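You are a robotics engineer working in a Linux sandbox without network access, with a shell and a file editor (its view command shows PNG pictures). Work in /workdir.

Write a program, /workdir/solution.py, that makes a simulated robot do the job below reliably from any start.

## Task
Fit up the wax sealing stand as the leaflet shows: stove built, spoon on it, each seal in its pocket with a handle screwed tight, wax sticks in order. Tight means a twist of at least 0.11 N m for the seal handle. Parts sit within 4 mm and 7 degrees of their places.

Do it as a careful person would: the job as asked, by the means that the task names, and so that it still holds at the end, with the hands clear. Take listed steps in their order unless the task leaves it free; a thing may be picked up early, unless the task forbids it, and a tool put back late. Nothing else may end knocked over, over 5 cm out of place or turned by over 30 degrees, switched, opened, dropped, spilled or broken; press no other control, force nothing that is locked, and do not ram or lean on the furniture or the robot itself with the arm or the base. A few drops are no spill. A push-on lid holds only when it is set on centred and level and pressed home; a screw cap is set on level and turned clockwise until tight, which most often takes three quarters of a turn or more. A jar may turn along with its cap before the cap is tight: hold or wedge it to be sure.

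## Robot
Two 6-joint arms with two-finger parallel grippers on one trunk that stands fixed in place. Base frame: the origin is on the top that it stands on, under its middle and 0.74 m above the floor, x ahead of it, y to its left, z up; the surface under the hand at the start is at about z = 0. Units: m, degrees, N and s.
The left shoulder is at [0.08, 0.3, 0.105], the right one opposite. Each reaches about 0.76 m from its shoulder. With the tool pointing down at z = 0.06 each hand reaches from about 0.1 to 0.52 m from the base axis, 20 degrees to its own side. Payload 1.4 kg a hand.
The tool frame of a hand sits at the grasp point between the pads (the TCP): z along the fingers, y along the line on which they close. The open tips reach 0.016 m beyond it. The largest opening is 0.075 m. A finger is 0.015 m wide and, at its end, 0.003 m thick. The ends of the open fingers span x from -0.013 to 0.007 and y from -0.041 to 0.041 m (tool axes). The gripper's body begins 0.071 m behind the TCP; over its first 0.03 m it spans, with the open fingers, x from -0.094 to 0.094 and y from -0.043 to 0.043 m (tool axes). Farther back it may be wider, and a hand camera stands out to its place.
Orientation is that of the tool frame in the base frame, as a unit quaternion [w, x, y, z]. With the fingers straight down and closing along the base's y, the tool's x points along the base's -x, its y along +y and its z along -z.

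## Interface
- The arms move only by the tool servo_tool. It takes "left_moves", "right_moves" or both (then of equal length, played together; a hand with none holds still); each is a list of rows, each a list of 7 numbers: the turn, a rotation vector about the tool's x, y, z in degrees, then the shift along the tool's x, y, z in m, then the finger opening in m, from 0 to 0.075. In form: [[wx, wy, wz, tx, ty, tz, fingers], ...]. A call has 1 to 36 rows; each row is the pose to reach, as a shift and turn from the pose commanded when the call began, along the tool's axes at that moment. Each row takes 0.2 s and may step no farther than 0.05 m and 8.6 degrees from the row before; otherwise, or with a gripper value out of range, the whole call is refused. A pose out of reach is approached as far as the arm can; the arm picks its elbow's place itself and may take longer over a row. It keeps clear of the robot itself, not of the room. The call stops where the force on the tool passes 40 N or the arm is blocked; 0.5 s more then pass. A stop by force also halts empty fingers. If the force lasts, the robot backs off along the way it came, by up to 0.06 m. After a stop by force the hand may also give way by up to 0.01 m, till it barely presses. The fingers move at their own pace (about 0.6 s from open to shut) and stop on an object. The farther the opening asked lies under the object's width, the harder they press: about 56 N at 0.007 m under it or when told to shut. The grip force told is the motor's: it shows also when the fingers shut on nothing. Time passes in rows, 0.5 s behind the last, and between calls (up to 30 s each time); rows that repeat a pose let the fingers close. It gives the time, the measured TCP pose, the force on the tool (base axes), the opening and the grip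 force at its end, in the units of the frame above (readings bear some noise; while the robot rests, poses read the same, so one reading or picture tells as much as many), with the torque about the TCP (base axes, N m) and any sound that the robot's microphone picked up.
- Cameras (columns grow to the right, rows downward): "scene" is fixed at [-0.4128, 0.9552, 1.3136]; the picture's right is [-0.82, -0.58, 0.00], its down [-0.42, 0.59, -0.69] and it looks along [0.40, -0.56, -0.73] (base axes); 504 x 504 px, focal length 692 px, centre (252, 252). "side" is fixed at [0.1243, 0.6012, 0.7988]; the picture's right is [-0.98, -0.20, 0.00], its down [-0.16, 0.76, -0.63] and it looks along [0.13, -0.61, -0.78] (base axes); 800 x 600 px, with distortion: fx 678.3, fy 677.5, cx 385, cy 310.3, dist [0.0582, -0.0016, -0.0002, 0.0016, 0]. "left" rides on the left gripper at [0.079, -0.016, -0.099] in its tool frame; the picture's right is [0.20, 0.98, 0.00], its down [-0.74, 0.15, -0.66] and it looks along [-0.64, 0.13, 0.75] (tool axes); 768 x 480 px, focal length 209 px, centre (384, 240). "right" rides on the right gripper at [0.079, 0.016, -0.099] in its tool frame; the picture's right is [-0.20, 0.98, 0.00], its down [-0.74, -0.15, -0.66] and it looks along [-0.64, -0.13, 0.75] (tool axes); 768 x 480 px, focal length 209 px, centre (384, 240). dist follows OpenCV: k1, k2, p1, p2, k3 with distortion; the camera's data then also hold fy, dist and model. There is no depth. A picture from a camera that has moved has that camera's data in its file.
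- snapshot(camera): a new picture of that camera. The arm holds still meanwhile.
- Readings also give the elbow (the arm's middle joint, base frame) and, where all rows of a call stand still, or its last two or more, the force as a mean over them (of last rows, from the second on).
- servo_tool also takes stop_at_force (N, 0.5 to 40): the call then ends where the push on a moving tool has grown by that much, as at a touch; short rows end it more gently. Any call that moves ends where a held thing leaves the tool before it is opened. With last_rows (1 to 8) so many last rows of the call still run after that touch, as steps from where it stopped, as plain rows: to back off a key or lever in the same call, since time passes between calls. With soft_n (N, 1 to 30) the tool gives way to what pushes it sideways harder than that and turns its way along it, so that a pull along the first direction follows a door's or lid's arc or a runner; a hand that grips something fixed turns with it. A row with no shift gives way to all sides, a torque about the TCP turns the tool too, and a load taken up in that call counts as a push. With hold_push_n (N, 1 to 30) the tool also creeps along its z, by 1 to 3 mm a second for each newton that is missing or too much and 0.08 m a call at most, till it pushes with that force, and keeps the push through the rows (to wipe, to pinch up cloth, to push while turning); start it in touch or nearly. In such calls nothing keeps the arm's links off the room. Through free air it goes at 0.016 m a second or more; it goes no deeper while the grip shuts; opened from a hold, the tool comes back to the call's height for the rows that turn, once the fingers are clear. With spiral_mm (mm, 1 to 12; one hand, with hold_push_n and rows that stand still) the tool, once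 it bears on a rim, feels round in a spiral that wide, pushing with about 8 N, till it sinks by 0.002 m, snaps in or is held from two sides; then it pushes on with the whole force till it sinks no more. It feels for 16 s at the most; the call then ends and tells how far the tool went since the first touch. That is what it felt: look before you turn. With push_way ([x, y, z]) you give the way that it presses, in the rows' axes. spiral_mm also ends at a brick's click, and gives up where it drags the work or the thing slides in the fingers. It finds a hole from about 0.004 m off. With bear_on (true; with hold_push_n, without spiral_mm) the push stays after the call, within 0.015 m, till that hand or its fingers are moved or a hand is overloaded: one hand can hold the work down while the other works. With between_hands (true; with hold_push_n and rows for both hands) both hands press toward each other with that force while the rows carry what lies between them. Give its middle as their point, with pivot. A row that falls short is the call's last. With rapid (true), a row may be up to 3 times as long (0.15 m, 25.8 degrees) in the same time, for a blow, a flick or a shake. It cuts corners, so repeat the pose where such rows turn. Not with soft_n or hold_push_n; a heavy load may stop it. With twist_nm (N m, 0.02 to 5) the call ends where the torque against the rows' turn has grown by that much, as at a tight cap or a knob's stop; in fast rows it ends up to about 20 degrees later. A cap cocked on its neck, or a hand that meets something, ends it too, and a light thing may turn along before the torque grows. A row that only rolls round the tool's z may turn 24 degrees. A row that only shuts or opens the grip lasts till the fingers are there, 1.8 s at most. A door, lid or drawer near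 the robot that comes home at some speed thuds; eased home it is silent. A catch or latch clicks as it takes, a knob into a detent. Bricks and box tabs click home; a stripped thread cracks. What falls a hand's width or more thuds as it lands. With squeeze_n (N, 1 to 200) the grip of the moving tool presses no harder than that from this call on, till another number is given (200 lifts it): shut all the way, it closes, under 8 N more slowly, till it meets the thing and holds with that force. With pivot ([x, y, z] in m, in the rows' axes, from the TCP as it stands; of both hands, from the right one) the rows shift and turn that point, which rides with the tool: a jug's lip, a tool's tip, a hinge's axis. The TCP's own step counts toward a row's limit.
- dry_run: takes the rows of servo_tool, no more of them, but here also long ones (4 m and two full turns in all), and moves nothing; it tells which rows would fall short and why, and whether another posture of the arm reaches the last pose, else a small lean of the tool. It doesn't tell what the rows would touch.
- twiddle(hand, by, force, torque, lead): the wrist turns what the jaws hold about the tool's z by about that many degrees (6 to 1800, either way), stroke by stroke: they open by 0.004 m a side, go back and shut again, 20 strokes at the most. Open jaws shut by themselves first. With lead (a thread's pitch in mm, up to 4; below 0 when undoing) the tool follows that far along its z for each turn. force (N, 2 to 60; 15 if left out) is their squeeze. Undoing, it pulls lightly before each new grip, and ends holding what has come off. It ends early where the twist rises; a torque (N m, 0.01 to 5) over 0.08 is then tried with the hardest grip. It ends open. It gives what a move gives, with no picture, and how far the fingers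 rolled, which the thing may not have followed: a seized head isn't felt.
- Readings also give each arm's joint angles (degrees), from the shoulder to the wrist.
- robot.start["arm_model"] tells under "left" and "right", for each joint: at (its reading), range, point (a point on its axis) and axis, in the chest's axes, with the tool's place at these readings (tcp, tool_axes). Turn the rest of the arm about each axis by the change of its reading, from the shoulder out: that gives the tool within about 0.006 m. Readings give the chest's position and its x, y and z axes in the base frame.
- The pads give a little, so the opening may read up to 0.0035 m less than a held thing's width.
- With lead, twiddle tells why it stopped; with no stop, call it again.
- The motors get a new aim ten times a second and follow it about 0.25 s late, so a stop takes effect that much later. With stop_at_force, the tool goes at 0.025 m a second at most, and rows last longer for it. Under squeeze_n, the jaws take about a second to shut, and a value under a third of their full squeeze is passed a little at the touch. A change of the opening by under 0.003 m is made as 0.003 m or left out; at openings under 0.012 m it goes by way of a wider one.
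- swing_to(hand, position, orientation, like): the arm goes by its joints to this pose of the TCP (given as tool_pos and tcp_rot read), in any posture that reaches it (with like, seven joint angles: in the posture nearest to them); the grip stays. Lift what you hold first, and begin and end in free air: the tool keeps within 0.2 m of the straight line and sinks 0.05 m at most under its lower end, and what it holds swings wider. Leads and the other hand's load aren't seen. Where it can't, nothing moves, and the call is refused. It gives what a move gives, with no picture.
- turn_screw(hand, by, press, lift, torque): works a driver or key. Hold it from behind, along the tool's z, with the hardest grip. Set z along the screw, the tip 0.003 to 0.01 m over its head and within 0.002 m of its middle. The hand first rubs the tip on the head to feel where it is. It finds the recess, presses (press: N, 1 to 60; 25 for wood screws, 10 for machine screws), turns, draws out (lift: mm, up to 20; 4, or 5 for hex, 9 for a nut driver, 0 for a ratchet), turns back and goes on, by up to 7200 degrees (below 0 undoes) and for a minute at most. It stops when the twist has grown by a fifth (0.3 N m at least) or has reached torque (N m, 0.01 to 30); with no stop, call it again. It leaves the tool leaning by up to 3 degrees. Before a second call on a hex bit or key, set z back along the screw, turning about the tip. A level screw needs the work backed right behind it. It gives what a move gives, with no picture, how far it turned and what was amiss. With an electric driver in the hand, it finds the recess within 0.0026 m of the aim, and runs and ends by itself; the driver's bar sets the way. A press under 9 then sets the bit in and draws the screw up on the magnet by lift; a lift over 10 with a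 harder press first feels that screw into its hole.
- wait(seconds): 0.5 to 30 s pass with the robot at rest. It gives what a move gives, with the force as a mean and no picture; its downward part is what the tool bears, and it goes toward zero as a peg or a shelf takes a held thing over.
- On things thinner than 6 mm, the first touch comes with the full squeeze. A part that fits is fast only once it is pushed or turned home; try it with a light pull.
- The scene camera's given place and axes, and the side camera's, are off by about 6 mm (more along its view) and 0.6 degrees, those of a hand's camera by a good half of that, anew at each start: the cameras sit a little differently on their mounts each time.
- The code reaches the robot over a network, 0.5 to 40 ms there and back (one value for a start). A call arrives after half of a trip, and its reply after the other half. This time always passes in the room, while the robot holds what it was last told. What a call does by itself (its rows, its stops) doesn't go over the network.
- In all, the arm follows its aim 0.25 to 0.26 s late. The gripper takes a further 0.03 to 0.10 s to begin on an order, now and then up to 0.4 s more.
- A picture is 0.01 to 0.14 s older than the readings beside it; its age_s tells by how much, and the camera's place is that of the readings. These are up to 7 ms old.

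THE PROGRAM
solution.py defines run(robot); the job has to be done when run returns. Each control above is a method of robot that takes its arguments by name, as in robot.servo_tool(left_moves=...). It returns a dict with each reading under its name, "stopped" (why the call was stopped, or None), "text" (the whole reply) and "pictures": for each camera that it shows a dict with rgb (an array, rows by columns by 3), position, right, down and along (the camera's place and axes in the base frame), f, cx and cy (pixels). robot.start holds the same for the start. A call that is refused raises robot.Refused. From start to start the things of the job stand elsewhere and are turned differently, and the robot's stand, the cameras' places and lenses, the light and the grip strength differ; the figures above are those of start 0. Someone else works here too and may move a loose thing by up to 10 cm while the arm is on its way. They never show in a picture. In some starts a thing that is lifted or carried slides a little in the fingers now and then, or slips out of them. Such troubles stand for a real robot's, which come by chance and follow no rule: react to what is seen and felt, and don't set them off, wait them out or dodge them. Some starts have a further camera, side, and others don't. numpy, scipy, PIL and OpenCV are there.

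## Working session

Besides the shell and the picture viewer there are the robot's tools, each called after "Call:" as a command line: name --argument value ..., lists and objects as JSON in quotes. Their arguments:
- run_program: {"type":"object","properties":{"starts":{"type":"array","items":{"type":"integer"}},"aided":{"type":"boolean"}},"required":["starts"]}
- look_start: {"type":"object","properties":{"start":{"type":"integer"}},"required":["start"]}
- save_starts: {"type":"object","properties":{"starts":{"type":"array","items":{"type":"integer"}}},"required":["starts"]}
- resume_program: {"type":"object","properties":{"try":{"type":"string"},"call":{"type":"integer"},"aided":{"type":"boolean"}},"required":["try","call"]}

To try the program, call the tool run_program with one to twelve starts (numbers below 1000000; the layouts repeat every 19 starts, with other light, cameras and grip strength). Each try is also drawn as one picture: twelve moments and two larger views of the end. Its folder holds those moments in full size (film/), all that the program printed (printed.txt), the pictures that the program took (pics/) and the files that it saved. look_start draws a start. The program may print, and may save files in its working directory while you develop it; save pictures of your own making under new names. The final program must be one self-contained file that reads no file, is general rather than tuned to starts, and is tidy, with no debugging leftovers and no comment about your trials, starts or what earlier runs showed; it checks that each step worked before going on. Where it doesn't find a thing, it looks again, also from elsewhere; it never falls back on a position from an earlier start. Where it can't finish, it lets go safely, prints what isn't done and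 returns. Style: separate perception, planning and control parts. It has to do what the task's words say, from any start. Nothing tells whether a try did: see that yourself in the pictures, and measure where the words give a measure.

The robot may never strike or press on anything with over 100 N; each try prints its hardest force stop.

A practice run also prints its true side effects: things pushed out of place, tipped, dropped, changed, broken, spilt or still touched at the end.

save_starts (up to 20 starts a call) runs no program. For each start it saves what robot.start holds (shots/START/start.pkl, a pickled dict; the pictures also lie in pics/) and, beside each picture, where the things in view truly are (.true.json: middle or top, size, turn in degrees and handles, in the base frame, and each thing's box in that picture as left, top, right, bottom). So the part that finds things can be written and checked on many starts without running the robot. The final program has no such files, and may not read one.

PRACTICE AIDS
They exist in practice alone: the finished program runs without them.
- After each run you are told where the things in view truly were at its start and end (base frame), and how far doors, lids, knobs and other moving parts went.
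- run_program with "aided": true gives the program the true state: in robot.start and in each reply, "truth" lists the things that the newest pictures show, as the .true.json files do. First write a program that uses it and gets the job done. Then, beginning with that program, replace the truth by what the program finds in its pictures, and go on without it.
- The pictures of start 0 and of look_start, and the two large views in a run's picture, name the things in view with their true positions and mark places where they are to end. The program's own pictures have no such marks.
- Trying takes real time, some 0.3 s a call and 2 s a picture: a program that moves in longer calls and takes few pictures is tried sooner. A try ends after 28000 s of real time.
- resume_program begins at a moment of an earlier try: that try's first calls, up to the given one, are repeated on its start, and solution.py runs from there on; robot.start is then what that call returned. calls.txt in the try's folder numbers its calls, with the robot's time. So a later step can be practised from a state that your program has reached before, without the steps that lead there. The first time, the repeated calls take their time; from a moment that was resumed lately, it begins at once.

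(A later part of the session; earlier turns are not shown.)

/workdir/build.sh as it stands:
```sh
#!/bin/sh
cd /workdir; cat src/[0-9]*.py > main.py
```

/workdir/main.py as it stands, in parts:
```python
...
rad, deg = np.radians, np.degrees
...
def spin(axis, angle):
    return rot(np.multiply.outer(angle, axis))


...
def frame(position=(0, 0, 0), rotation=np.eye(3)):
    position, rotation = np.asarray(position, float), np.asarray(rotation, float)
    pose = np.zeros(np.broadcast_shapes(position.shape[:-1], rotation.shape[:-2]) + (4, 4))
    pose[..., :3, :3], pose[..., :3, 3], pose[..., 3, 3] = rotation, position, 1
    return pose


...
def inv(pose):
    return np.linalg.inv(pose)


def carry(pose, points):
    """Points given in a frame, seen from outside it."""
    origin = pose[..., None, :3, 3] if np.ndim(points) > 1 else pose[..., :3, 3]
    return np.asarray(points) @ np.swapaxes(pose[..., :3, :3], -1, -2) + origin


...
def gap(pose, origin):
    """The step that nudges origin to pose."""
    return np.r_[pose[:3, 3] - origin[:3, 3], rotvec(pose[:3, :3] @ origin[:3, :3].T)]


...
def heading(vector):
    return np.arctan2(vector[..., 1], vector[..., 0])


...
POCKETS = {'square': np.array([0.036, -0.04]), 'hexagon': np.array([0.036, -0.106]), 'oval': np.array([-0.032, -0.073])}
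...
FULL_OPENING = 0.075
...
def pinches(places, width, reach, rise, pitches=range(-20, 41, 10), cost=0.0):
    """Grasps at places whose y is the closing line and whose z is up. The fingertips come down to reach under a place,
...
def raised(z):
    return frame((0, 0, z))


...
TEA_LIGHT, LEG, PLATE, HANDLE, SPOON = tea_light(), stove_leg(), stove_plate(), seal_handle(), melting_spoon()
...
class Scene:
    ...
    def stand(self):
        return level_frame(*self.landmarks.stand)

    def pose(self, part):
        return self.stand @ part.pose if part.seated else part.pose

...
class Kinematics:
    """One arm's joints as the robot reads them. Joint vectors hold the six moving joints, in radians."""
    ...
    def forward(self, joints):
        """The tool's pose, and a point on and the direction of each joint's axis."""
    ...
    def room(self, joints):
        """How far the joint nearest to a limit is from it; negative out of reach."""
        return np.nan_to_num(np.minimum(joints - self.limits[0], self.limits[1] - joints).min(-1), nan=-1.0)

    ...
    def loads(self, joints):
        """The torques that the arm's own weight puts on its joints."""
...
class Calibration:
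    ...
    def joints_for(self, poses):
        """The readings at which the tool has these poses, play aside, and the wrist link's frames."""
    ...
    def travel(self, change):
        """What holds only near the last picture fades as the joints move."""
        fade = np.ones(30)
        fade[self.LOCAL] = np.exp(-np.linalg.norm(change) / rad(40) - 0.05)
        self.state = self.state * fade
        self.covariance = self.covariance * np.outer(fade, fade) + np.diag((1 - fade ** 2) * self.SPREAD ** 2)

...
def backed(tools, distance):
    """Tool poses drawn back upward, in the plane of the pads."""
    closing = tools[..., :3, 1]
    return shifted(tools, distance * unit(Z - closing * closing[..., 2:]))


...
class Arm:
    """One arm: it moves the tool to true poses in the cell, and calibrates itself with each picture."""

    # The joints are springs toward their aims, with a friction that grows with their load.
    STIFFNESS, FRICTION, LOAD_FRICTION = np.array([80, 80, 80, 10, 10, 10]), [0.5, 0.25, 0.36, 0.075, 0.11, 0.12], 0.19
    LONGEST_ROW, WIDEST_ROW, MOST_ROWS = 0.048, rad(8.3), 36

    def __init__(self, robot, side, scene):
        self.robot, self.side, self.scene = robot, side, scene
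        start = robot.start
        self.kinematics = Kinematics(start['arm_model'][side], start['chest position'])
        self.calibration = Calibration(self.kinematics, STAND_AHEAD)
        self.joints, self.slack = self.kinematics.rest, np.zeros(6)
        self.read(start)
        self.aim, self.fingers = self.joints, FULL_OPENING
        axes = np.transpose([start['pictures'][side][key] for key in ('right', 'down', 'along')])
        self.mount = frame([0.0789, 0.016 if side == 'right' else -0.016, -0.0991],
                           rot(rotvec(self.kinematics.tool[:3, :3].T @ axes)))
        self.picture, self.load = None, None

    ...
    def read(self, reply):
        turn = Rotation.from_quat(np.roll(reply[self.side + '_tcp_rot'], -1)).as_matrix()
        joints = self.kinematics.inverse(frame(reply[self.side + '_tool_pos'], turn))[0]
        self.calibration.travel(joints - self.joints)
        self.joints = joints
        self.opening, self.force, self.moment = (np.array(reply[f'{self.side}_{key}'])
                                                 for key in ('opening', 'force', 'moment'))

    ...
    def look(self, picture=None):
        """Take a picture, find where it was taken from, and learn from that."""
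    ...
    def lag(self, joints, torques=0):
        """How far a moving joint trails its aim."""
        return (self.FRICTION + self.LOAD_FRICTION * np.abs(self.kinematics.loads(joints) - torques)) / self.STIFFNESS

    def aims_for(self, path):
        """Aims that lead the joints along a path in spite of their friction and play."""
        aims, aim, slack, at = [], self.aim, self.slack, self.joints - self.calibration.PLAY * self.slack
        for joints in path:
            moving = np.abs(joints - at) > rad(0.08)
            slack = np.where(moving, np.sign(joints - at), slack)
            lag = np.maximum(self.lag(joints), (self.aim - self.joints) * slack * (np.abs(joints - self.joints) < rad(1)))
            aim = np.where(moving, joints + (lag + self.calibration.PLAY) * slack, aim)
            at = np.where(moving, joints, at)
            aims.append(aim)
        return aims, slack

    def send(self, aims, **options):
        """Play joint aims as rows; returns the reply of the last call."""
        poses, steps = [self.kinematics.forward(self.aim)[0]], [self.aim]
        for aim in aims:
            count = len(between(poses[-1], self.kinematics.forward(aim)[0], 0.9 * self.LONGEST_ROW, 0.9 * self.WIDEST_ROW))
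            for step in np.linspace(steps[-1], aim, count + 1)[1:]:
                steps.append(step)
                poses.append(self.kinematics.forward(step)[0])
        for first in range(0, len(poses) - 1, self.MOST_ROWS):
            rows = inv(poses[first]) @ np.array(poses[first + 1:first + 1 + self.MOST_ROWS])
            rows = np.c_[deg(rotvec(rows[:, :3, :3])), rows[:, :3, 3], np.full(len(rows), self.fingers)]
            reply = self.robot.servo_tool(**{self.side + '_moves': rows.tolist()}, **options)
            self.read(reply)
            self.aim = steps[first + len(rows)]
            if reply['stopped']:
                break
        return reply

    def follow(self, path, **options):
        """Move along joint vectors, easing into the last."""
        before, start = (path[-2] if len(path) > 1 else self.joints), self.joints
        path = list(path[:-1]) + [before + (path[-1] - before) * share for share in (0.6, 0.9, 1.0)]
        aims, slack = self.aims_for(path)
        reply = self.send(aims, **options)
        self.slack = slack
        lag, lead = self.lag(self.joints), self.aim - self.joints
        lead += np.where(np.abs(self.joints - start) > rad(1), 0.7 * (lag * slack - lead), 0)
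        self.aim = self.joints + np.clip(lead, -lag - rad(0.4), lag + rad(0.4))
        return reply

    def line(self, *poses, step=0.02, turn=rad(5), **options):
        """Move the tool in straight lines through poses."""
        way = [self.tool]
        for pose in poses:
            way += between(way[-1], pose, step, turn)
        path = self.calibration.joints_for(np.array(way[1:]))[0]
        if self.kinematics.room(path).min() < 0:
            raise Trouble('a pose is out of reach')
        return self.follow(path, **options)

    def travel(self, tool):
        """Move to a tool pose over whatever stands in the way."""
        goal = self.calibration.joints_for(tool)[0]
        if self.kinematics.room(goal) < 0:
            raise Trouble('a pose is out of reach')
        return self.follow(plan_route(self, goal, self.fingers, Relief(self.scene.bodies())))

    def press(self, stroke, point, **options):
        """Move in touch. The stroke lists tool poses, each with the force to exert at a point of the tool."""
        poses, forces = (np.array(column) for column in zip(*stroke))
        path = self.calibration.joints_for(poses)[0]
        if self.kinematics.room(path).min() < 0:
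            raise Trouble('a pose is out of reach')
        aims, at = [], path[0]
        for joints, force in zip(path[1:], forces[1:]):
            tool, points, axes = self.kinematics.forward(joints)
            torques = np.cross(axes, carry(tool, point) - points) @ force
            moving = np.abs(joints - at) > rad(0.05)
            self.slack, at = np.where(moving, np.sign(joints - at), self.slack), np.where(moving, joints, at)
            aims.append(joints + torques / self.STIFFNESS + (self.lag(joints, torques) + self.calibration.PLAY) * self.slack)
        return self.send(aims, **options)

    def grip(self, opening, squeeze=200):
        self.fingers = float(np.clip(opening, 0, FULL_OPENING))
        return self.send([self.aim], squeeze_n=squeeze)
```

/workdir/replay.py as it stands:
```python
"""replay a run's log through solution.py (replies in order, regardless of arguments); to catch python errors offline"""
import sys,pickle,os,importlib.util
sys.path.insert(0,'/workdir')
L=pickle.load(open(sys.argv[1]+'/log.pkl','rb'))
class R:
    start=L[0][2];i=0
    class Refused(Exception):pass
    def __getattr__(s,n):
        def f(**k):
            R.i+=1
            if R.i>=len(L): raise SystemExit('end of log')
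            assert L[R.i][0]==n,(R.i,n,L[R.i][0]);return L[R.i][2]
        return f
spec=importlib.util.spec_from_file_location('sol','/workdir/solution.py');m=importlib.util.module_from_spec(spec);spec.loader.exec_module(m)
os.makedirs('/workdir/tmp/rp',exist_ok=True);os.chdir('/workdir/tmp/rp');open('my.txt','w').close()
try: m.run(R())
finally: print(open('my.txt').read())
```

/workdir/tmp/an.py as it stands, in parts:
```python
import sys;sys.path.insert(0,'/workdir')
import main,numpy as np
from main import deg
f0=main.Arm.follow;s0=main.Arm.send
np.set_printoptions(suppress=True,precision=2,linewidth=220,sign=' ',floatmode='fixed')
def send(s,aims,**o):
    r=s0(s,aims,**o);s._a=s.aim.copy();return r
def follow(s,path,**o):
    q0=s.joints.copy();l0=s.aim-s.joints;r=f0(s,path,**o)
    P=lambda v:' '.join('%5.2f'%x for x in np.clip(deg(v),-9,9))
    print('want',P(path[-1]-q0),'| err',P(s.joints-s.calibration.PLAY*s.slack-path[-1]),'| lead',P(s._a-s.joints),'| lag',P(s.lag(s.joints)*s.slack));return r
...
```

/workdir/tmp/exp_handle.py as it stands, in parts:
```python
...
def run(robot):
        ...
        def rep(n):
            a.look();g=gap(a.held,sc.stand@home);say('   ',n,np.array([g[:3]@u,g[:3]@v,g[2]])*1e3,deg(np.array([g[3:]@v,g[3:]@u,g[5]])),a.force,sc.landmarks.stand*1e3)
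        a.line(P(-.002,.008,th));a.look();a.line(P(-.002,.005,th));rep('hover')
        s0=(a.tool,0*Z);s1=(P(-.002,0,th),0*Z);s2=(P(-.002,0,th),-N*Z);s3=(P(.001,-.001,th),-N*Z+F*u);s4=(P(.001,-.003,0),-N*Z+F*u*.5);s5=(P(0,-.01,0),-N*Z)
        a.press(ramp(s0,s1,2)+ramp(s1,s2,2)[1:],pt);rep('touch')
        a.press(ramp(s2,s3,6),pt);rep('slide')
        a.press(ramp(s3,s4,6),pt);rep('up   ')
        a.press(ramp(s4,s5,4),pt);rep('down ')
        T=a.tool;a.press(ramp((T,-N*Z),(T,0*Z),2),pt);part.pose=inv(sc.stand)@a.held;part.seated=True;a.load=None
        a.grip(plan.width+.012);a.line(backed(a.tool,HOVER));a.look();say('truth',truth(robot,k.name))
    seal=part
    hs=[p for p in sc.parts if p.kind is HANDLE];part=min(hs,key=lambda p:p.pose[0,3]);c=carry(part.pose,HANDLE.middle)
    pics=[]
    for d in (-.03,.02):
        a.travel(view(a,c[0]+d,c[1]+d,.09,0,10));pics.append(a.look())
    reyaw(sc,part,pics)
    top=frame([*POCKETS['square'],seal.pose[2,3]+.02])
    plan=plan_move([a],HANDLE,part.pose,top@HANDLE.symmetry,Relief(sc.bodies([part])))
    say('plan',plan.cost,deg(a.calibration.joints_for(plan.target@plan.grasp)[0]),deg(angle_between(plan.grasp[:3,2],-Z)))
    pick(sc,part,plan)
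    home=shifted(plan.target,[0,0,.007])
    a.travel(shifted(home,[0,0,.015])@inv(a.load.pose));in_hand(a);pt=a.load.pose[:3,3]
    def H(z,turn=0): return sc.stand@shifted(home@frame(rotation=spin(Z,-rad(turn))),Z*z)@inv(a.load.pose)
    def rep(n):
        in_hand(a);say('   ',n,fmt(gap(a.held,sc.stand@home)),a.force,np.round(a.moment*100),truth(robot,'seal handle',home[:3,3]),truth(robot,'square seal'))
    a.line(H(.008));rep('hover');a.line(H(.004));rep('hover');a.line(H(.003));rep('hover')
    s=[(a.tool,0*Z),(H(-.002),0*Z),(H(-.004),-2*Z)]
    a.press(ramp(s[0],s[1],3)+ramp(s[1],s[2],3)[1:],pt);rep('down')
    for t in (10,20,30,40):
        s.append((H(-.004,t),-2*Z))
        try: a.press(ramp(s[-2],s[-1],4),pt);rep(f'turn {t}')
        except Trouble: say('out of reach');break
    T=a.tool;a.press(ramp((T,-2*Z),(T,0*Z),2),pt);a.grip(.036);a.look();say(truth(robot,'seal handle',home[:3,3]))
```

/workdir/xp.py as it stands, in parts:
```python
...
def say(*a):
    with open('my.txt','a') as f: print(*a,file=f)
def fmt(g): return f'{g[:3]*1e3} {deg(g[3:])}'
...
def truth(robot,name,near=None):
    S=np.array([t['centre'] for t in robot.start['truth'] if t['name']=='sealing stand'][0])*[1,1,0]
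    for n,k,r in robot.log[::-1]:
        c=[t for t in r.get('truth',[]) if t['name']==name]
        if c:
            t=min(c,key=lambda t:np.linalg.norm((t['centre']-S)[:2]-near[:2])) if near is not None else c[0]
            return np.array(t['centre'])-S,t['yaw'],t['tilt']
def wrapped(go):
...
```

```bash
cd /workdir
python - <<'E'
f='src/60_arm.py';s=open(f).read()
a=s.index('    def aims_for(');b=s.index('    def send(')
s=s[:a]+'''    def aims_for(self, start, path, torques):
        """Aims that lead the joints along a path and exert torques, in spite of friction, play and damping."""
        aims, at = [], start
        path, torques = (np.concatenate([values, [values[-1]] * self.CALMING_ROWS]) for values in (path, torques))
        speeds = np.gradient(np.vstack([start, path]), axis=0)[1:]
        for joints, speed, torque in zip(path, speeds, torques):
            moving = np.abs(joints - at) > rad(0.08)
            self.slack, at = np.where(moving, np.sign(joints - at), self.slack), np.where(moving, joints, at)
            lead = (self.lag(joints, torque) + self.calibration.PLAY) * self.slack + self.DAMPING * speed
            aims.append(at + lead + torque / self.STIFFNESS + self.bias)
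        return aims

'''+s[b:]
a=s.index('    def follow(');b=s.index('    def line(')
s=s[:a]+'''    def follow(self, path, **options):
        """Move through free air along joint vectors, easing into the last."""
        start = self.joints - self.calibration.PLAY * self.slack
        before = path[-2] if len(path) > 1 else start
        path = np.vstack([path[:-1], before + np.outer([0.7, 1.0], path[-1] - before)])
        reply = self.send(self.aims_for(start, path, 0 * path), **options)
        surplus = self.aim - self.joints - self.lag(self.joints) * self.slack - self.bias
        self.bias = self.bias + np.where(np.abs(self.joints - start) > rad(0.4), 0.6, 0.3) * surplus.clip(-0.02, 0.02)
        return reply

'''+s[b:]
a=s.index('        aims, at = [], path[0]');b=s.index('    def grip(')
s=s[:a]+'''        tools, points, axes = self.kinematics.forward(path)
        torques = np.sum(np.cross(axes, carry(tools, point) - points) * forces, -1).T
        return self.send(self.aims_for(path[0], path[1:], torques[1:]), **options)

'''+s[b:]
s=s.replace('''    LONGEST_ROW, WIDEST_ROW, MOST_ROWS = 0.048, rad(8.3), 36''','''    DAMPING = np.array([0, 0, 0, 0.8, 0.8, 0.8])  # in rows: how much longer the wrist takes to follow
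    LONGEST_ROW, WIDEST_ROW, MOST_ROWS, CALMING_ROWS = 0.048, rad(8.3), 36, 3''')
s=s.replace("self.aim, self.fingers = self.joints, FULL_OPENING","self.aim, self.bias, self.fingers = self.joints, np.zeros(6), FULL_OPENING")
s=s.replace("[0.5, 0.25, 0.36, 0.075, 0.11, 0.12], 0.19","[0.42, 0.22, 0.3, 0.06, 0.085, 0.1], 0.16")
open(f,'w').write(s)
f='xp.py';s=open(f).read()
s=s.replace("return np.array(t['centre'])-S,t['yaw'],t['tilt']","return '(%.0f %.0f %.0f y%.0f t%.0f)'%(*(np.array(t['centre'])-S)*1e3,t['yaw'],t['tilt'])")
s+='''
import main
_f0=main.Arm.follow
def _follow(s,path,**o):
    q0=s.joints.copy();r=_f0(s,path,**o)
    with open('moves.txt','a') as f: print(int(s.side=='left'),*s.joints,*(s.joints-q0),*(s.aim-s.joints),*s.slack,*(s.joints-s.calibration.PLAY*s.slack-path[-1]),*s.bias,file=f)
    return r
main.Arm.follow=_follow
'''
open(f,'w').write(s)
s=open('tmp/exp_handle.py').read()
s=s.replace("    for t in (10,20,30,40):","    for t in (20,40):")
s+='''    part.pose=inv(sc.stand)@a.held;part.seated=True;a.load=None
    a.line(backed(a.tool,.03));z=part.pose[2,3]
    G=pinches(raised(.055),.026,.008,.004,[20]).tools[0];az=heading(POCKETS['square']-a.calibration.state[:2])
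    def W(yaw,dz=0): return sc.stand@frame([*POCKETS['square'],z+dz],spin(Z,az+rad(yaw)))@G
    ys=np.arange(-120,121,10);room=a.kinematics.room(a.calibration.joints_for(np.array([W(y) for y in ys]))[0]);say(deg(room).round())
    ok=ys[room>rad(3)];y0,y1=min(ok.max(),60),max(ok.min(),-60);pt=carry(inv(G),[0,0,.055])
    a.travel(backed(W(y0),.02));a.look();n=0
    for stroke in range(12):
        a.line(*[W(y) for y in (np.arange(y1,y0+1,10) if stroke else [y0])]);a.look();a.line(W(y0));a.look();say('stroke',stroke,fmt(gap(a.tool,W(y0))))
        r=a.grip(0,10 if stroke<8 else 25);say('  grip',a.opening,r['right_gripper_force'],truth(robot,'seal handle',home[:3,3]))
        yy=np.linspace(y0,y1,4)
        for ya,yb in zip(yy,yy[1:]):
            r=a.press([(W(y),-1*Z) for y in np.linspace(ya,yb,9)],pt);a.look()
            say('   ',yb,fmt(gap(a.tool,W(yb))),a.force,np.round(a.moment*100),a.opening,r['right_gripper_force'],truth(robot,'seal handle',home[:3,3]),truth(robot,'square seal'),sc.landmarks.stand*1e3,r['stopped'] or '',r.get('sound',''))
        a.grip(.036)
'''
open('solution.py','w').write(s)
E
./build.sh; sed -n '/---- motion/,$p' src/60_arm.py | head -30
```

```text
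    # ---- motion

    def lag(self, joints, torques=0):
        """How far a moving joint trails its aim."""
        return (self.FRICTION + self.LOAD_FRICTION * np.abs(self.kinematics.loads(joints) - torques)) / self.STIFFNESS

    def aims_for(self, start, path, torques):
        """Aims that lead the joints along a path and exert torques, in spite of friction, play and damping."""
        aims, at = [], start
        path, torques = (np.concatenate([values, [values[-1]] * self.CALMING_ROWS]) for values in (path, torques))
        speeds = np.gradient(np.vstack([start, path]), axis=0)[1:]
        for joints, speed, torque in zip(path, speeds, torques):
            moving = np.abs(joints - at) > rad(0.08)
            self.slack, at = np.where(moving, np.sign(joints - at), self.slack), np.where(moving, joints, at)
            lead = (self.lag(joints, torque) + self.calibration.PLAY) * self.slack + self.DAMPING * speed
            aims.append(at + lead + torque / self.STIFFNESS + self.bias)
        return aims

    def send(self, aims, **options):
        """Play joint aims as rows; returns the reply of the last call."""
        poses, steps = [self.kinematics.forward(self.aim)[0]], [self.aim]
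        for aim in aims:
            count = len(between(poses[-1], self.kinematics.forward(aim)[0], 0.9 * self.LONGEST_ROW, 0.9 * self.WIDEST_ROW))
            for step in np.linspace(steps[-1], aim, count + 1)[1:]:
                steps.append(step)
                poses.append(self.kinematics.forward(step)[0])
        for first in range(0, len(poses) - 1, self.MOST_ROWS):
            rows = inv(poses[first]) @ np.array(poses[first + 1:first + 1 + self.MOST_ROWS])
            rows = np.c_[deg(rotvec(rows[:, :3, :3])), rows[:, :3, 3], np.full(len(rows), self.fingers)]
            reply = self.robot.servo_tool(**{self.side + '_moves': rows.tolist()}, **options)
```

Call:
run_program --starts '[0]' --aided true

```text
start 0: the program ran to its end; ended at 356 s after 225 calls; force stops 0; side effects: none; picture: runs/012_start0/film.png
truly, at the start (base frame, m): tea light middle [0.249, 0.32, 0.016], turned -78.0 degrees; stove leg middle [0.327, 0.19, 0.044], turned -90.0 degrees; stove leg middle [0.372, 0.19, 0.044], turned -90.0 degrees; stove leg middle [0.417, 0.19, 0.044], turned -90.0 degrees; stove plate middle [0.158, 0.071, 0.013], turned -123.0 degrees; melting spoon middle [0.125, -0.116, 0.011], turned -111.0 degrees; square seal middle [0.294, -0.182, 0.023], turned 8.0 degrees; hexagon seal middle [0.448, -0.206, 0.023], turned 130.0 degrees; oval seal middle [0.285, -0.228, 0.023], turned 86.0 degrees; sealing wax stick middle [0.372, 0.255, 0.054], turned -90.0 degrees; sealing wax stick middle [0.417, 0.255, 0.054], turned -90.0 degrees; sealing wax stick middle [0.327, 0.255, 0.054], turned -90.0 degrees; seal handle middle [0.424, -0.344, 0.02], turned 30.0 degrees; seal handle middle [0.47, -0.294, 0.016], turned -48.0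 degrees; seal handle middle [0.265, -0.371, 0.02], turned -54.0 degrees; sealing stand middle [0.357, -0.01, 0.051], turned -90.0 degrees
truly, at the end (base frame, m): tea light middle [0.249, 0.32, 0.016], turned -78.0 degrees; stove leg middle [0.327, 0.19, 0.044], turned -90.0 degrees; stove leg middle [0.372, 0.19, 0.044], turned -90.0 degrees; stove leg middle [0.417, 0.19, 0.044], turned -90.0 degrees; stove plate middle [0.158, 0.071, 0.013], turned -123.0 degrees; melting spoon middle [0.124, -0.116, 0.011], turned -110.0 degrees; square seal middle [0.391, -0.051, 0.045], turned -3.0 degrees; hexagon seal middle [0.448, -0.206, 0.023], turned 130.0 degrees; oval seal middle [0.285, -0.228, 0.023], turned 86.0 degrees; sealing wax stick middle [0.372, 0.255, 0.054], turned -90.0 degrees; sealing wax stick middle [0.417, 0.255, 0.054], turned -90.0 degrees; sealing wax stick middle [0.327, 0.255, 0.054], turned -90.0 degrees; seal handle middle [0.424, -0.344, 0.02], turned 30.0 degrees; seal handle middle [0.47, -0.294, 0.016], turned -49.0 degrees; seal handle middle [0.391, -0.051, 0.085], turned -175.0 degrees; sealing stand middle [0.356, -0.011, 0.051], turned -90.0 degrees
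```

```bash
cd /workdir; grep -v 'in hand' runs/012_start0/my.txt
```

```text
plan 0.8352681095416901 [ 40.7  19.5  98.2  39.2 108.3  35.5]
  pick None [0.8 1.4 2.7] [ 0.6 -0.7 -0.1] 87 0.75 [107  26   3 206]
  pick 0.012 [ 0.2 -0.4 -0.1] [0.  0.  0.2] 174 0.75 [ 57   0   3 185]
  pick 0 [-0.1 -0.5  0.1] [-0.1  0.2  0.1] 258 0.74 [ 20   0   4 165]
  gripped 0.0211 36.4
    hover [-2.8 -0.3  4.7] [ 8.  -0.1 -0.1] [ 1.8  1.6 -0.3] [ 0.2  0.  -0.8]
    touch [ 0.2 -0.8 -2.9] [ 7.4 -0.1  0.4] [0.9 0.8 0.9] [ 0.2  0.  -0.8]
    slide [ 0.5 -0.4 -4.5] [ 7.8 -0.   0.6] [ 4.9  3.4 -0.5] [ 0.1 -0.2 -0.6]
    up    [ 1.8 -0.9 -6.2] [-0.3 -0.3  0.5] [ 0.  -0.1 -1. ] [ 0.  -0.2 -0.5]
    down  [ 1.5 -0.8 -7.7] [-0.5  0.2  0.5] [-0.8  0.2  4.5] [ 0.  -0.3 -0.8]
truth (34 -41 45 y0 t0)
reyaw 0.7463303449246252 235
plan 1.4699588914801716 [ 38.7   0.3 123.5   6.7  96.    4.4] 50.00000000009616
  pick None [-0.8 -2.3  1.7] [ 0.  -0.1 -0.9] 102 0.70 [  4   0  20 293]
  pick 0.012 [-0.3 -0.5 -0.3] [-0.5  0.1  0.6] 203 0.69 [  2   0  16 279]
  pick 0 [0.8 0.3 0.2] [-0.1 -0.3  0.6] 305 0.65 [  0   0  17 273]
  gripped 0.024 32.4
    hover [-0.9 -0.2  8.5] [ 0.2  0.1 -0.3] [-0.4 -0.2  0. ] [0. 4. 2.] (34 -42 103 y-174 t1) (34 -41 45 y0 t0)
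    hover [-0.7  0.2  3.9] [-0.2 -0.   0.5] [-1.1 -0.9 -0.5] [-2.  1. -1.] (34 -41 98 y-173 t1) (34 -41 45 y0 t0)
    hover [0.6 0.9 4.4] [ 0.3 -0.2 -0.3] [ 0.1  0.2 -0.1] [-3.  2.  3.] (35 -41 99 y-174 t1) (34 -41 45 y0 t0)
    down [-1.1 -0.3 -4.6] [-0.2  0.1  0.3] [-0.7 -0.1  3. ] [-2.  6. -5.] (34 -41 90 y-173 t0) (34 -41 45 y0 t0)
    turn 20 [-1.   0.1 -4.6] [  0.2   0.5 -20.2] [-0.1 -1.4  0.4] [ 3. -5.  1.] (35 -41 90 y166 t0) (34 -41 45 y-3 t0)
    turn 40 [-0.7  0.4 -4.6] [  0.1   0.5 -40.3] [-1.4 -1.7  1.6] [9. 0. 6.] (35 -41 89 y146 t0) (35 -41 45 y-3 t0)
(34 -41 89 y147 t0)
[-14.  -9.  -4.   1.   6.  11.  15.  19.  23.  26.  28.  29.  29.  29.  28.  26.  23.  20.  16.  11.   6.   1.  -4.  -9. -13.]
stroke 0 [0.3 0.4 2.3] [0.2 0.  0. ]
  grip 0.025 6.6 (35 -41 90 y147 t0)
    20.0 [-0.   0.6  2.4] [ 0.  -0.6 -0.3] [1.3 1.2 2.1] [-4. -1.  3.] 0.025 6.8 (34 -41 89 y106 t0) (34 -41 45 y-3 t0) [-0.8 -0.6 -6.3]  
    -20.0 [0.4 0.3 2.1] [ 0.2 -0.6 -0.3] [-1.4 -0.5  0.2] [ 2. -5. -2.] 0.025 6.3 (35 -41 89 y66 t0) (34 -41 45 y-3 t0) [-0.8 -0.6 -7.2]  
    -60.0 [ 0.5 -0.2  2. ] [ 0.1 -0.5 -0. ] [-1.2 -1.4  0.4] [-2.  0.  6.] 0.025 6.0 (34 -41 89 y26 t0) (34 -41 45 y-3 t0) [-0.9 -0.7 -7.7]  
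stroke 1 [-0.5  0.5 -0.4] [-0.   0.1 -0.1]
  grip 0.025 10.3 (35 -41 89 y27 t1)
    20.0 [ 1.5  0.7 -0.2] [ 0.2 -0.6 -0.2] [1.9 1.1 1.3] [-2. -2.  4.] 0.025 10.2 (35 -42 89 y-13 t1) (35 -41 45 y-2 t1) [-0.9 -0.7 -6.9]  
    -20.0 [ 1.8 -0.4 -0.6] [-0.2 -0.3 -0.3] [-1.4 -1.9  0.1] [-3. -6.  0.] 0.025 9.9 (35 -42 89 y-53 t1) (34 -41 45 y-2 t1) [-1.  -0.7 -7.5]  
    -60.0 [ 0.9 -1.6 -0.5] [-0.2 -0.3 -0.4] [-0.6 -1.9 -0.7] [-6. -4.  2.] 0.025 10.0 (34 -42 89 y-93 t1) (34 -41 45 y-2 t1) [-1.  -0.8 -7.8]  
stroke 2 [ 1.  -1.2 -0.7] [-0.2 -0.1 -0.4]
  grip 0.0252 6.7 (35 -41 89 y-93 t1)
    20.0 [-0.2 -0.9 -0.7] [-0.5  0.  -0.3] [1.7 1.9 0.6] [-1.  0.  2.] 0.0252 6.6 (35 -41 89 y-132 t1) (35 -41 45 y-2 t1) [-1.  -0.7 -7. ]  
    -20.0 [-0.7 -0.3 -1.1] [-0.3  0.2 -0.2] [-0.3 -1.8  0. ] [ 3. -7.  2.] 0.0252 6.2 (35 -41 88 y-172 t1) (35 -41 45 y-2 t1) [-1.  -0.7 -7.5]  
    -60.0 [-1.1  0.2 -1.2] [ 0.1  0.3 -0.1] [-1.2 -2.  -0.9] [-1. -2.  4.] 0.0252 6.7 (35 -42 88 y148 t0) (34 -41 45 y-2 t0) [-1.  -0.8 -7.8]  
stroke 3 [-1.4 -1.  -0.5] [-0.3  0.2 -0.4]
  grip 0.0252 6.4 (35 -41 88 y148 t0)
    20.0 [-0.1 -0.1  0.6] [-0.2 -0.1  0. ] [1.7 1.6 2.4] [-8. -2.  0.] 0.0252 6.1 (35 -41 88 y109 t0) (35 -41 45 y-3 t0) [-1.  -0.7 -7.2]  
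    -20.0 [0.1 0.2 0.4] [-0.2 -0.2 -0.1] [-2.3 -2.1 -0.1] [ 1. -3.  2.] 0.0252 6.1 (35 -41 88 y69 t0) (35 -41 45 y-3 t0) [-1.  -0.8 -7.8]  
    -60.0 [ 0.  -0.2  0.4] [ 0.1  0.  -0.1] [-1.1 -1.6  0.6] [1. 2. 3.] 0.0252 6.0 (35 -42 88 y29 t0) (35 -41 45 y-2 t0) [-1.  -0.8 -8. ]  
stroke 4 [-0.5  0.1  0.7] [ 0.   0.1 -0.3]
  grip 0.0247 11.3 (34 -41 88 y29 t0)
    20.0 [-0.6  0.3  0.6] [ 0.2 -0.  -0.2] [1.6 0.8 2.3] [-2.  5.  2.] 0.0247 11.5 (34 -41 88 y-11 t0) (34 -41 45 y-3 t0) [-0.9 -0.8 -7.5]  
    -20.0 [-0.2  0.4  0.4] [ 0.3 -0.2 -0.1] [-2.2 -0.6  0.4] [5. 2. 5.] 0.0247 12.1 (34 -41 88 y-51 t0) (34 -41 45 y-3 t0) [-0.9 -0.8 -7.9]  
    -60.0 [0.5 0.2 0.3] [ 0.2 -0.  -0.1] [-0.8 -1.8  0.6] [-1. -2.  3.] 0.0247 11.9 (35 -41 87 y-91 t0) (35 -41 45 y-3 t0) [-0.9 -0.8 -8.1]  
stroke 5 [0.9 0.9 2.9] [ 0.3 -0.2 -0.3]
  grip 0.0252 7.0 (35 -41 88 y-90 t1)
    20.0 [0.4 0.9 2.6] [ 0.1 -0.7 -0. ] [1.3 1.2 3.3] [ 2.  1. -2.] 0.0252 7.0 (35 -41 87 y-130 t0) (35 -41 45 y-3 t0) [-0.9 -0.7 -7.2]  
    -20.0 [0.9 0.3 2.2] [ 0.3 -0.7 -0.1] [-1.9 -0.9  1.3] [-2. -5.  2.] 0.0252 6.8 (35 -41 87 y-170 t0) (35 -41 45 y-3 t0) [-1.  -0.8 -7.7]  
    -60.0 [ 0.8 -0.4  2.1] [ 0.1 -0.6 -0.1] [-1.4 -2.2  0.7] [-2. -1.  8.] 0.0252 6.7 (34 -41 87 y150 t0) (34 -41 45 y-3 t0) [-1.  -0.8 -7.9]  
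stroke 6 [ 0.4 -1.  -0.9] [-0.3 -0.  -0.2]
  grip 0.025 10.3 (35 -41 87 y150 t0)
    20.0 [-1.2 -1.  -0.7] [-0.6  0.2 -0.3] [1.7 1.1 1.7] [0. 3. 1.] 0.025 10.3 (35 -41 87 y110 t0) (34 -41 45 y-3 t0) [-1.  -0.8 -7.6]  
    -20.0 [-1.3 -0.3 -1. ] [-0.1  0.6 -0.3] [-1.6 -1.4 -0.2] [-1.  1.  2.] 0.025 10.2 (35 -41 87 y70 t0) (35 -41 45 y-3 t0) [-1.  -0.8 -7.9]  
    -60.0 [-1.3  1.1 -1.1] [-0.1  0.4 -0.2] [-2.6 -1.9  0.1] [5. 0. 5.] 0.025 10.7 (35 -41 87 y30 t0) (34 -41 45 y-3 t0) [-1.  -0.8 -8. ]  
stroke 7 [ 0.8  0.6 -0.8] [ 0.1  0.1 -0.4]
  grip 0.0252 6.3 (35 -41 87 y31 t1)
    20.0 [ 0.3  0.7 -1.5] [-0.5  0.1 -0.1] [1.7 1.9 1.2] [-1.  2.  3.] 0.0252 5.9 (35 -41 86 y-9 t0) (35 -41 45 y-3 t0) [-1.  -0.8 -7.5]  
    -20.0 [ 0.1  0.2 -1.7] [-0.1 -0.  -0.1] [-0.5 -1.1 -0.2] [ 1. -3.  4.] 0.0252 6.6 (34 -41 86 y-49 t0) (34 -41 45 y-3 t0) [-1.  -0.8 -7.9]  
    -60.0 [ 0.2  0.  -1.8] [ 0.   0.2 -0.3] [-0.9 -1.8  0.2] [-2.  3.  3.] 0.0252 6.0 (34 -41 86 y-89 t0) (34 -41 45 y-3 t0) [-1.  -0.8 -8.1]  
stroke 8 [-0.8  0.2 -0.5] [ 0.1  0.3 -0.3]
  grip 0.0247 21.8 (34 -41 86 y-89 t1)
    20.0 [-0.7  0.8 -0.9] [ 0.   0.1 -0.3] [2.7 1.3 1.6] [ 4.  3. -1.] 0.0247 21.2 (34 -41 86 y-129 t1) (34 -41 45 y-2 t1) [-1.  -0.8 -7.7]  
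    -20.0 [-0.2  0.8 -1.3] [ 0.3 -0.2 -0.3] [-1.2 -0.4  1. ] [5. 3. 3.] 0.0247 22.0 (34 -41 86 y-169 t0) (34 -41 45 y-3 t0) [-1.  -0.9 -8. ]  
    -60.0 [ 0.5  0.7 -1.3] [ 0.1 -0.1 -0.3] [-1.5 -1.4 -0.5] [ 1. -5.  2.] 0.0247 21.8 (35 -41 86 y151 t1) (35 -41 45 y-2 t1) [-1.  -0.9 -8.2]  
stroke 9 [-0.1 -0.2  0.1] [ 0.  -0.1  0. ]
  grip 0.0247 22.0 (34 -41 86 y151 t0)
    20.0 [0.  0.2 0.1] [ 0.3  0.2 -0.2] [1.3 0.3 0.3] [-3.  1.  1.] 0.0247 22.2 (35 -41 86 y112 t0) (34 -41 45 y-3 t0) [-1.  -0.9 -7.6]  
    -20.0 [ 0.3  0.3 -0.2] [ 0.2  0.  -0.3] [-1.4 -1.  -0.7] [3. 0. 2.] 0.0247 22.1 (35 -41 85 y72 t0) (34 -41 45 y-3 t0) [-0.9 -0.9 -8.1]  
    -60.0 [ 0.2  0.2 -0.2] [ 0.1 -0.2 -0.2] [-1.1 -1.6  1.4] [6. 0. 3.] 0.0247 22.1 (35 -41 85 y32 t0) (34 -41 45 y-3 t0) [-0.9 -0.9 -8.4]  
stroke 10 [-0.3 -0.4  1.2] [ 0.1 -0.   0.1]
  grip 0.0247 21.9 (34 -41 85 y32 t0)
    20.0 [-0.5  0.2  1. ] [ 0.1  0.2 -0.4] [1.2 1.6 2.4] [-2.  5.  3.] 0.0247 22.6 (34 -41 85 y-8 t0) (34 -41 45 y-3 t0) [-0.9 -0.9 -7.5]  
    -20.0 [-0.4  0.1  0.8] [ 0.4 -0.  -0.3] [-0.7 -2.1 -0.1] [ 2. -4.  1.] 0.0247 22.2 (35 -41 85 y-48 t0) (34 -41 45 y-3 t0) [-1.  -0.9 -7.9]  
    -60.0 [0.2 0.4 0.7] [ 0.2  0.  -0.3] [-1.7 -2.  -1.1] [ 4. -3.  5.] 0.0247 22.1 (35 -41 85 y-88 t0) (35 -41 45 y-3 t0) [-0.9 -0.9 -8.2]  
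stroke 11 [ 0.2 -0.5 -0.7] [ 0.   0.3 -0.5]
  grip 0.0247 21.9 (35 -41 85 y-88 t0)
    20.0 [-0.2  0.2 -0.8] [-0.2  0.1 -0.2] [1.3 0.7 1.8] [2. 0. 2.] 0.0247 22.0 (35 -41 85 y-128 t0) (35 -41 45 y-3 t0) [-1.  -0.9 -7.5]  
    -20.0 [-0.4  0.4 -1.1] [-0.2 -0.1  0.6] [-1.9 -2.   0.7] [ 6. -2. 20.] 0.0247 21.8 (34 -41 85 y-167 t0) (34 -41 45 y-3 t0) [-1.  -0.9 -7.9]  
    -60.0 [-0.8  0.7 -1. ] [-0.1  0.5  1. ] [-1.3 -1.5 -0.5] [ 3. -2. 23.] 0.0247 21.8 (34 -41 85 y-176 t0) (34 -41 45 y-3 t0) [-0.9 -0.9 -8.1]  
```

```bash
cd /workdir
df -h /workdir | tail -1; du -sh runs; ls runs/012_start0/pics | head -5; python - <<'E'
import numpy as np,sys
sys.path.insert(0,'/workdir')
from main import *
import pickle
L=pickle.load(open('runs/012_start0/log.pkl','rb'));K=Kinematics(L[0][2]['arm_model']['right'],L[0][2]['chest position'])
print([k for k in L[-2][2].keys()]);print(L[-3][2]['text'][-400:])
M=np.loadtxt('runs/012_start0/moves.txt')[:,1:].reshape(-1,6,6);q,dq,lead,sl,err,bias=M.swapaxes(0,1)
ld=np.abs(K.loads(q))
for j in range(6):
    m=np.abs(dq[:,j])>rad(1);A=np.c_[np.ones(m.sum()),sl[m,j],(sl*ld)[m,j]] if j in(1,2,3) else np.c_[np.ones(m.sum()),sl[m,j]];x=np.linalg.lstsq(A,lead[m,j]*Arm.STIFFNESS[j],rcond=None)[0]
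    print(j,m.sum(),x.round(3),'res',deg((A@x/Arm.STIFFNESS[j]-lead[m,j]).std()).round(2),'load',ld[m,j].mean().round(2),'err sd',deg(err[:,j].std()).round(2),'err*slack',deg((err*sl)[m,j].mean()).round(2))
E
```

```text
/dev/vda        252G  3.5G   78G   5% /
1.6G	runs
000_left.json
000_left.png
000_right.json
000_right.png
000_scene.json
['stopped', 'text', 'taken', 'truth', 'pictures']
1.5, -0.5]
right_mean force: [-1.64, -1.98, -0.23]
right_moment: [0.03, -0.02, 0.23]
right_opening: 0.0247
right_gripper_force: 21.8
right_joint angles: [38.7, 28.6, 0.0, 69.7, 72.7, 106.6, 58.4]
right_elbow: [0.174, -0.2079, 0.3371]
right joints allow a turn about the tool's z of: [50.0, -180.0]
chest position: [0.0, -0.0003, 0.1049]
chest axes: [[1.0, 0.0, 0.0], [0.0, 1.0, 0.0], [0.0, 0.0, 1.0]]
0 24 [-0.126  0.331] res 0.1 load 0.0 err sd 0.11 err*slack 0.06
1 21 [-0.23   0.943  0.065] res 0.21 load 4.62 err sd 0.26 err*slack -0.11
2 25 [-0.284 -0.061  0.254] res 0.21 load 5.05 err sd 0.33 err*slack -0.1
3 24 [-0.016  0.057  0.1  ] res 0.3 load 0.43 err sd 0.33 err*slack 0.2
4 23 [-0.005  0.092] res 0.2 load 0.09 err sd 0.18 err*slack 0.05
5 27 [-0.007  0.059] res 0.12 load 0.0 err sd 0.27 err*slack 0.26
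```

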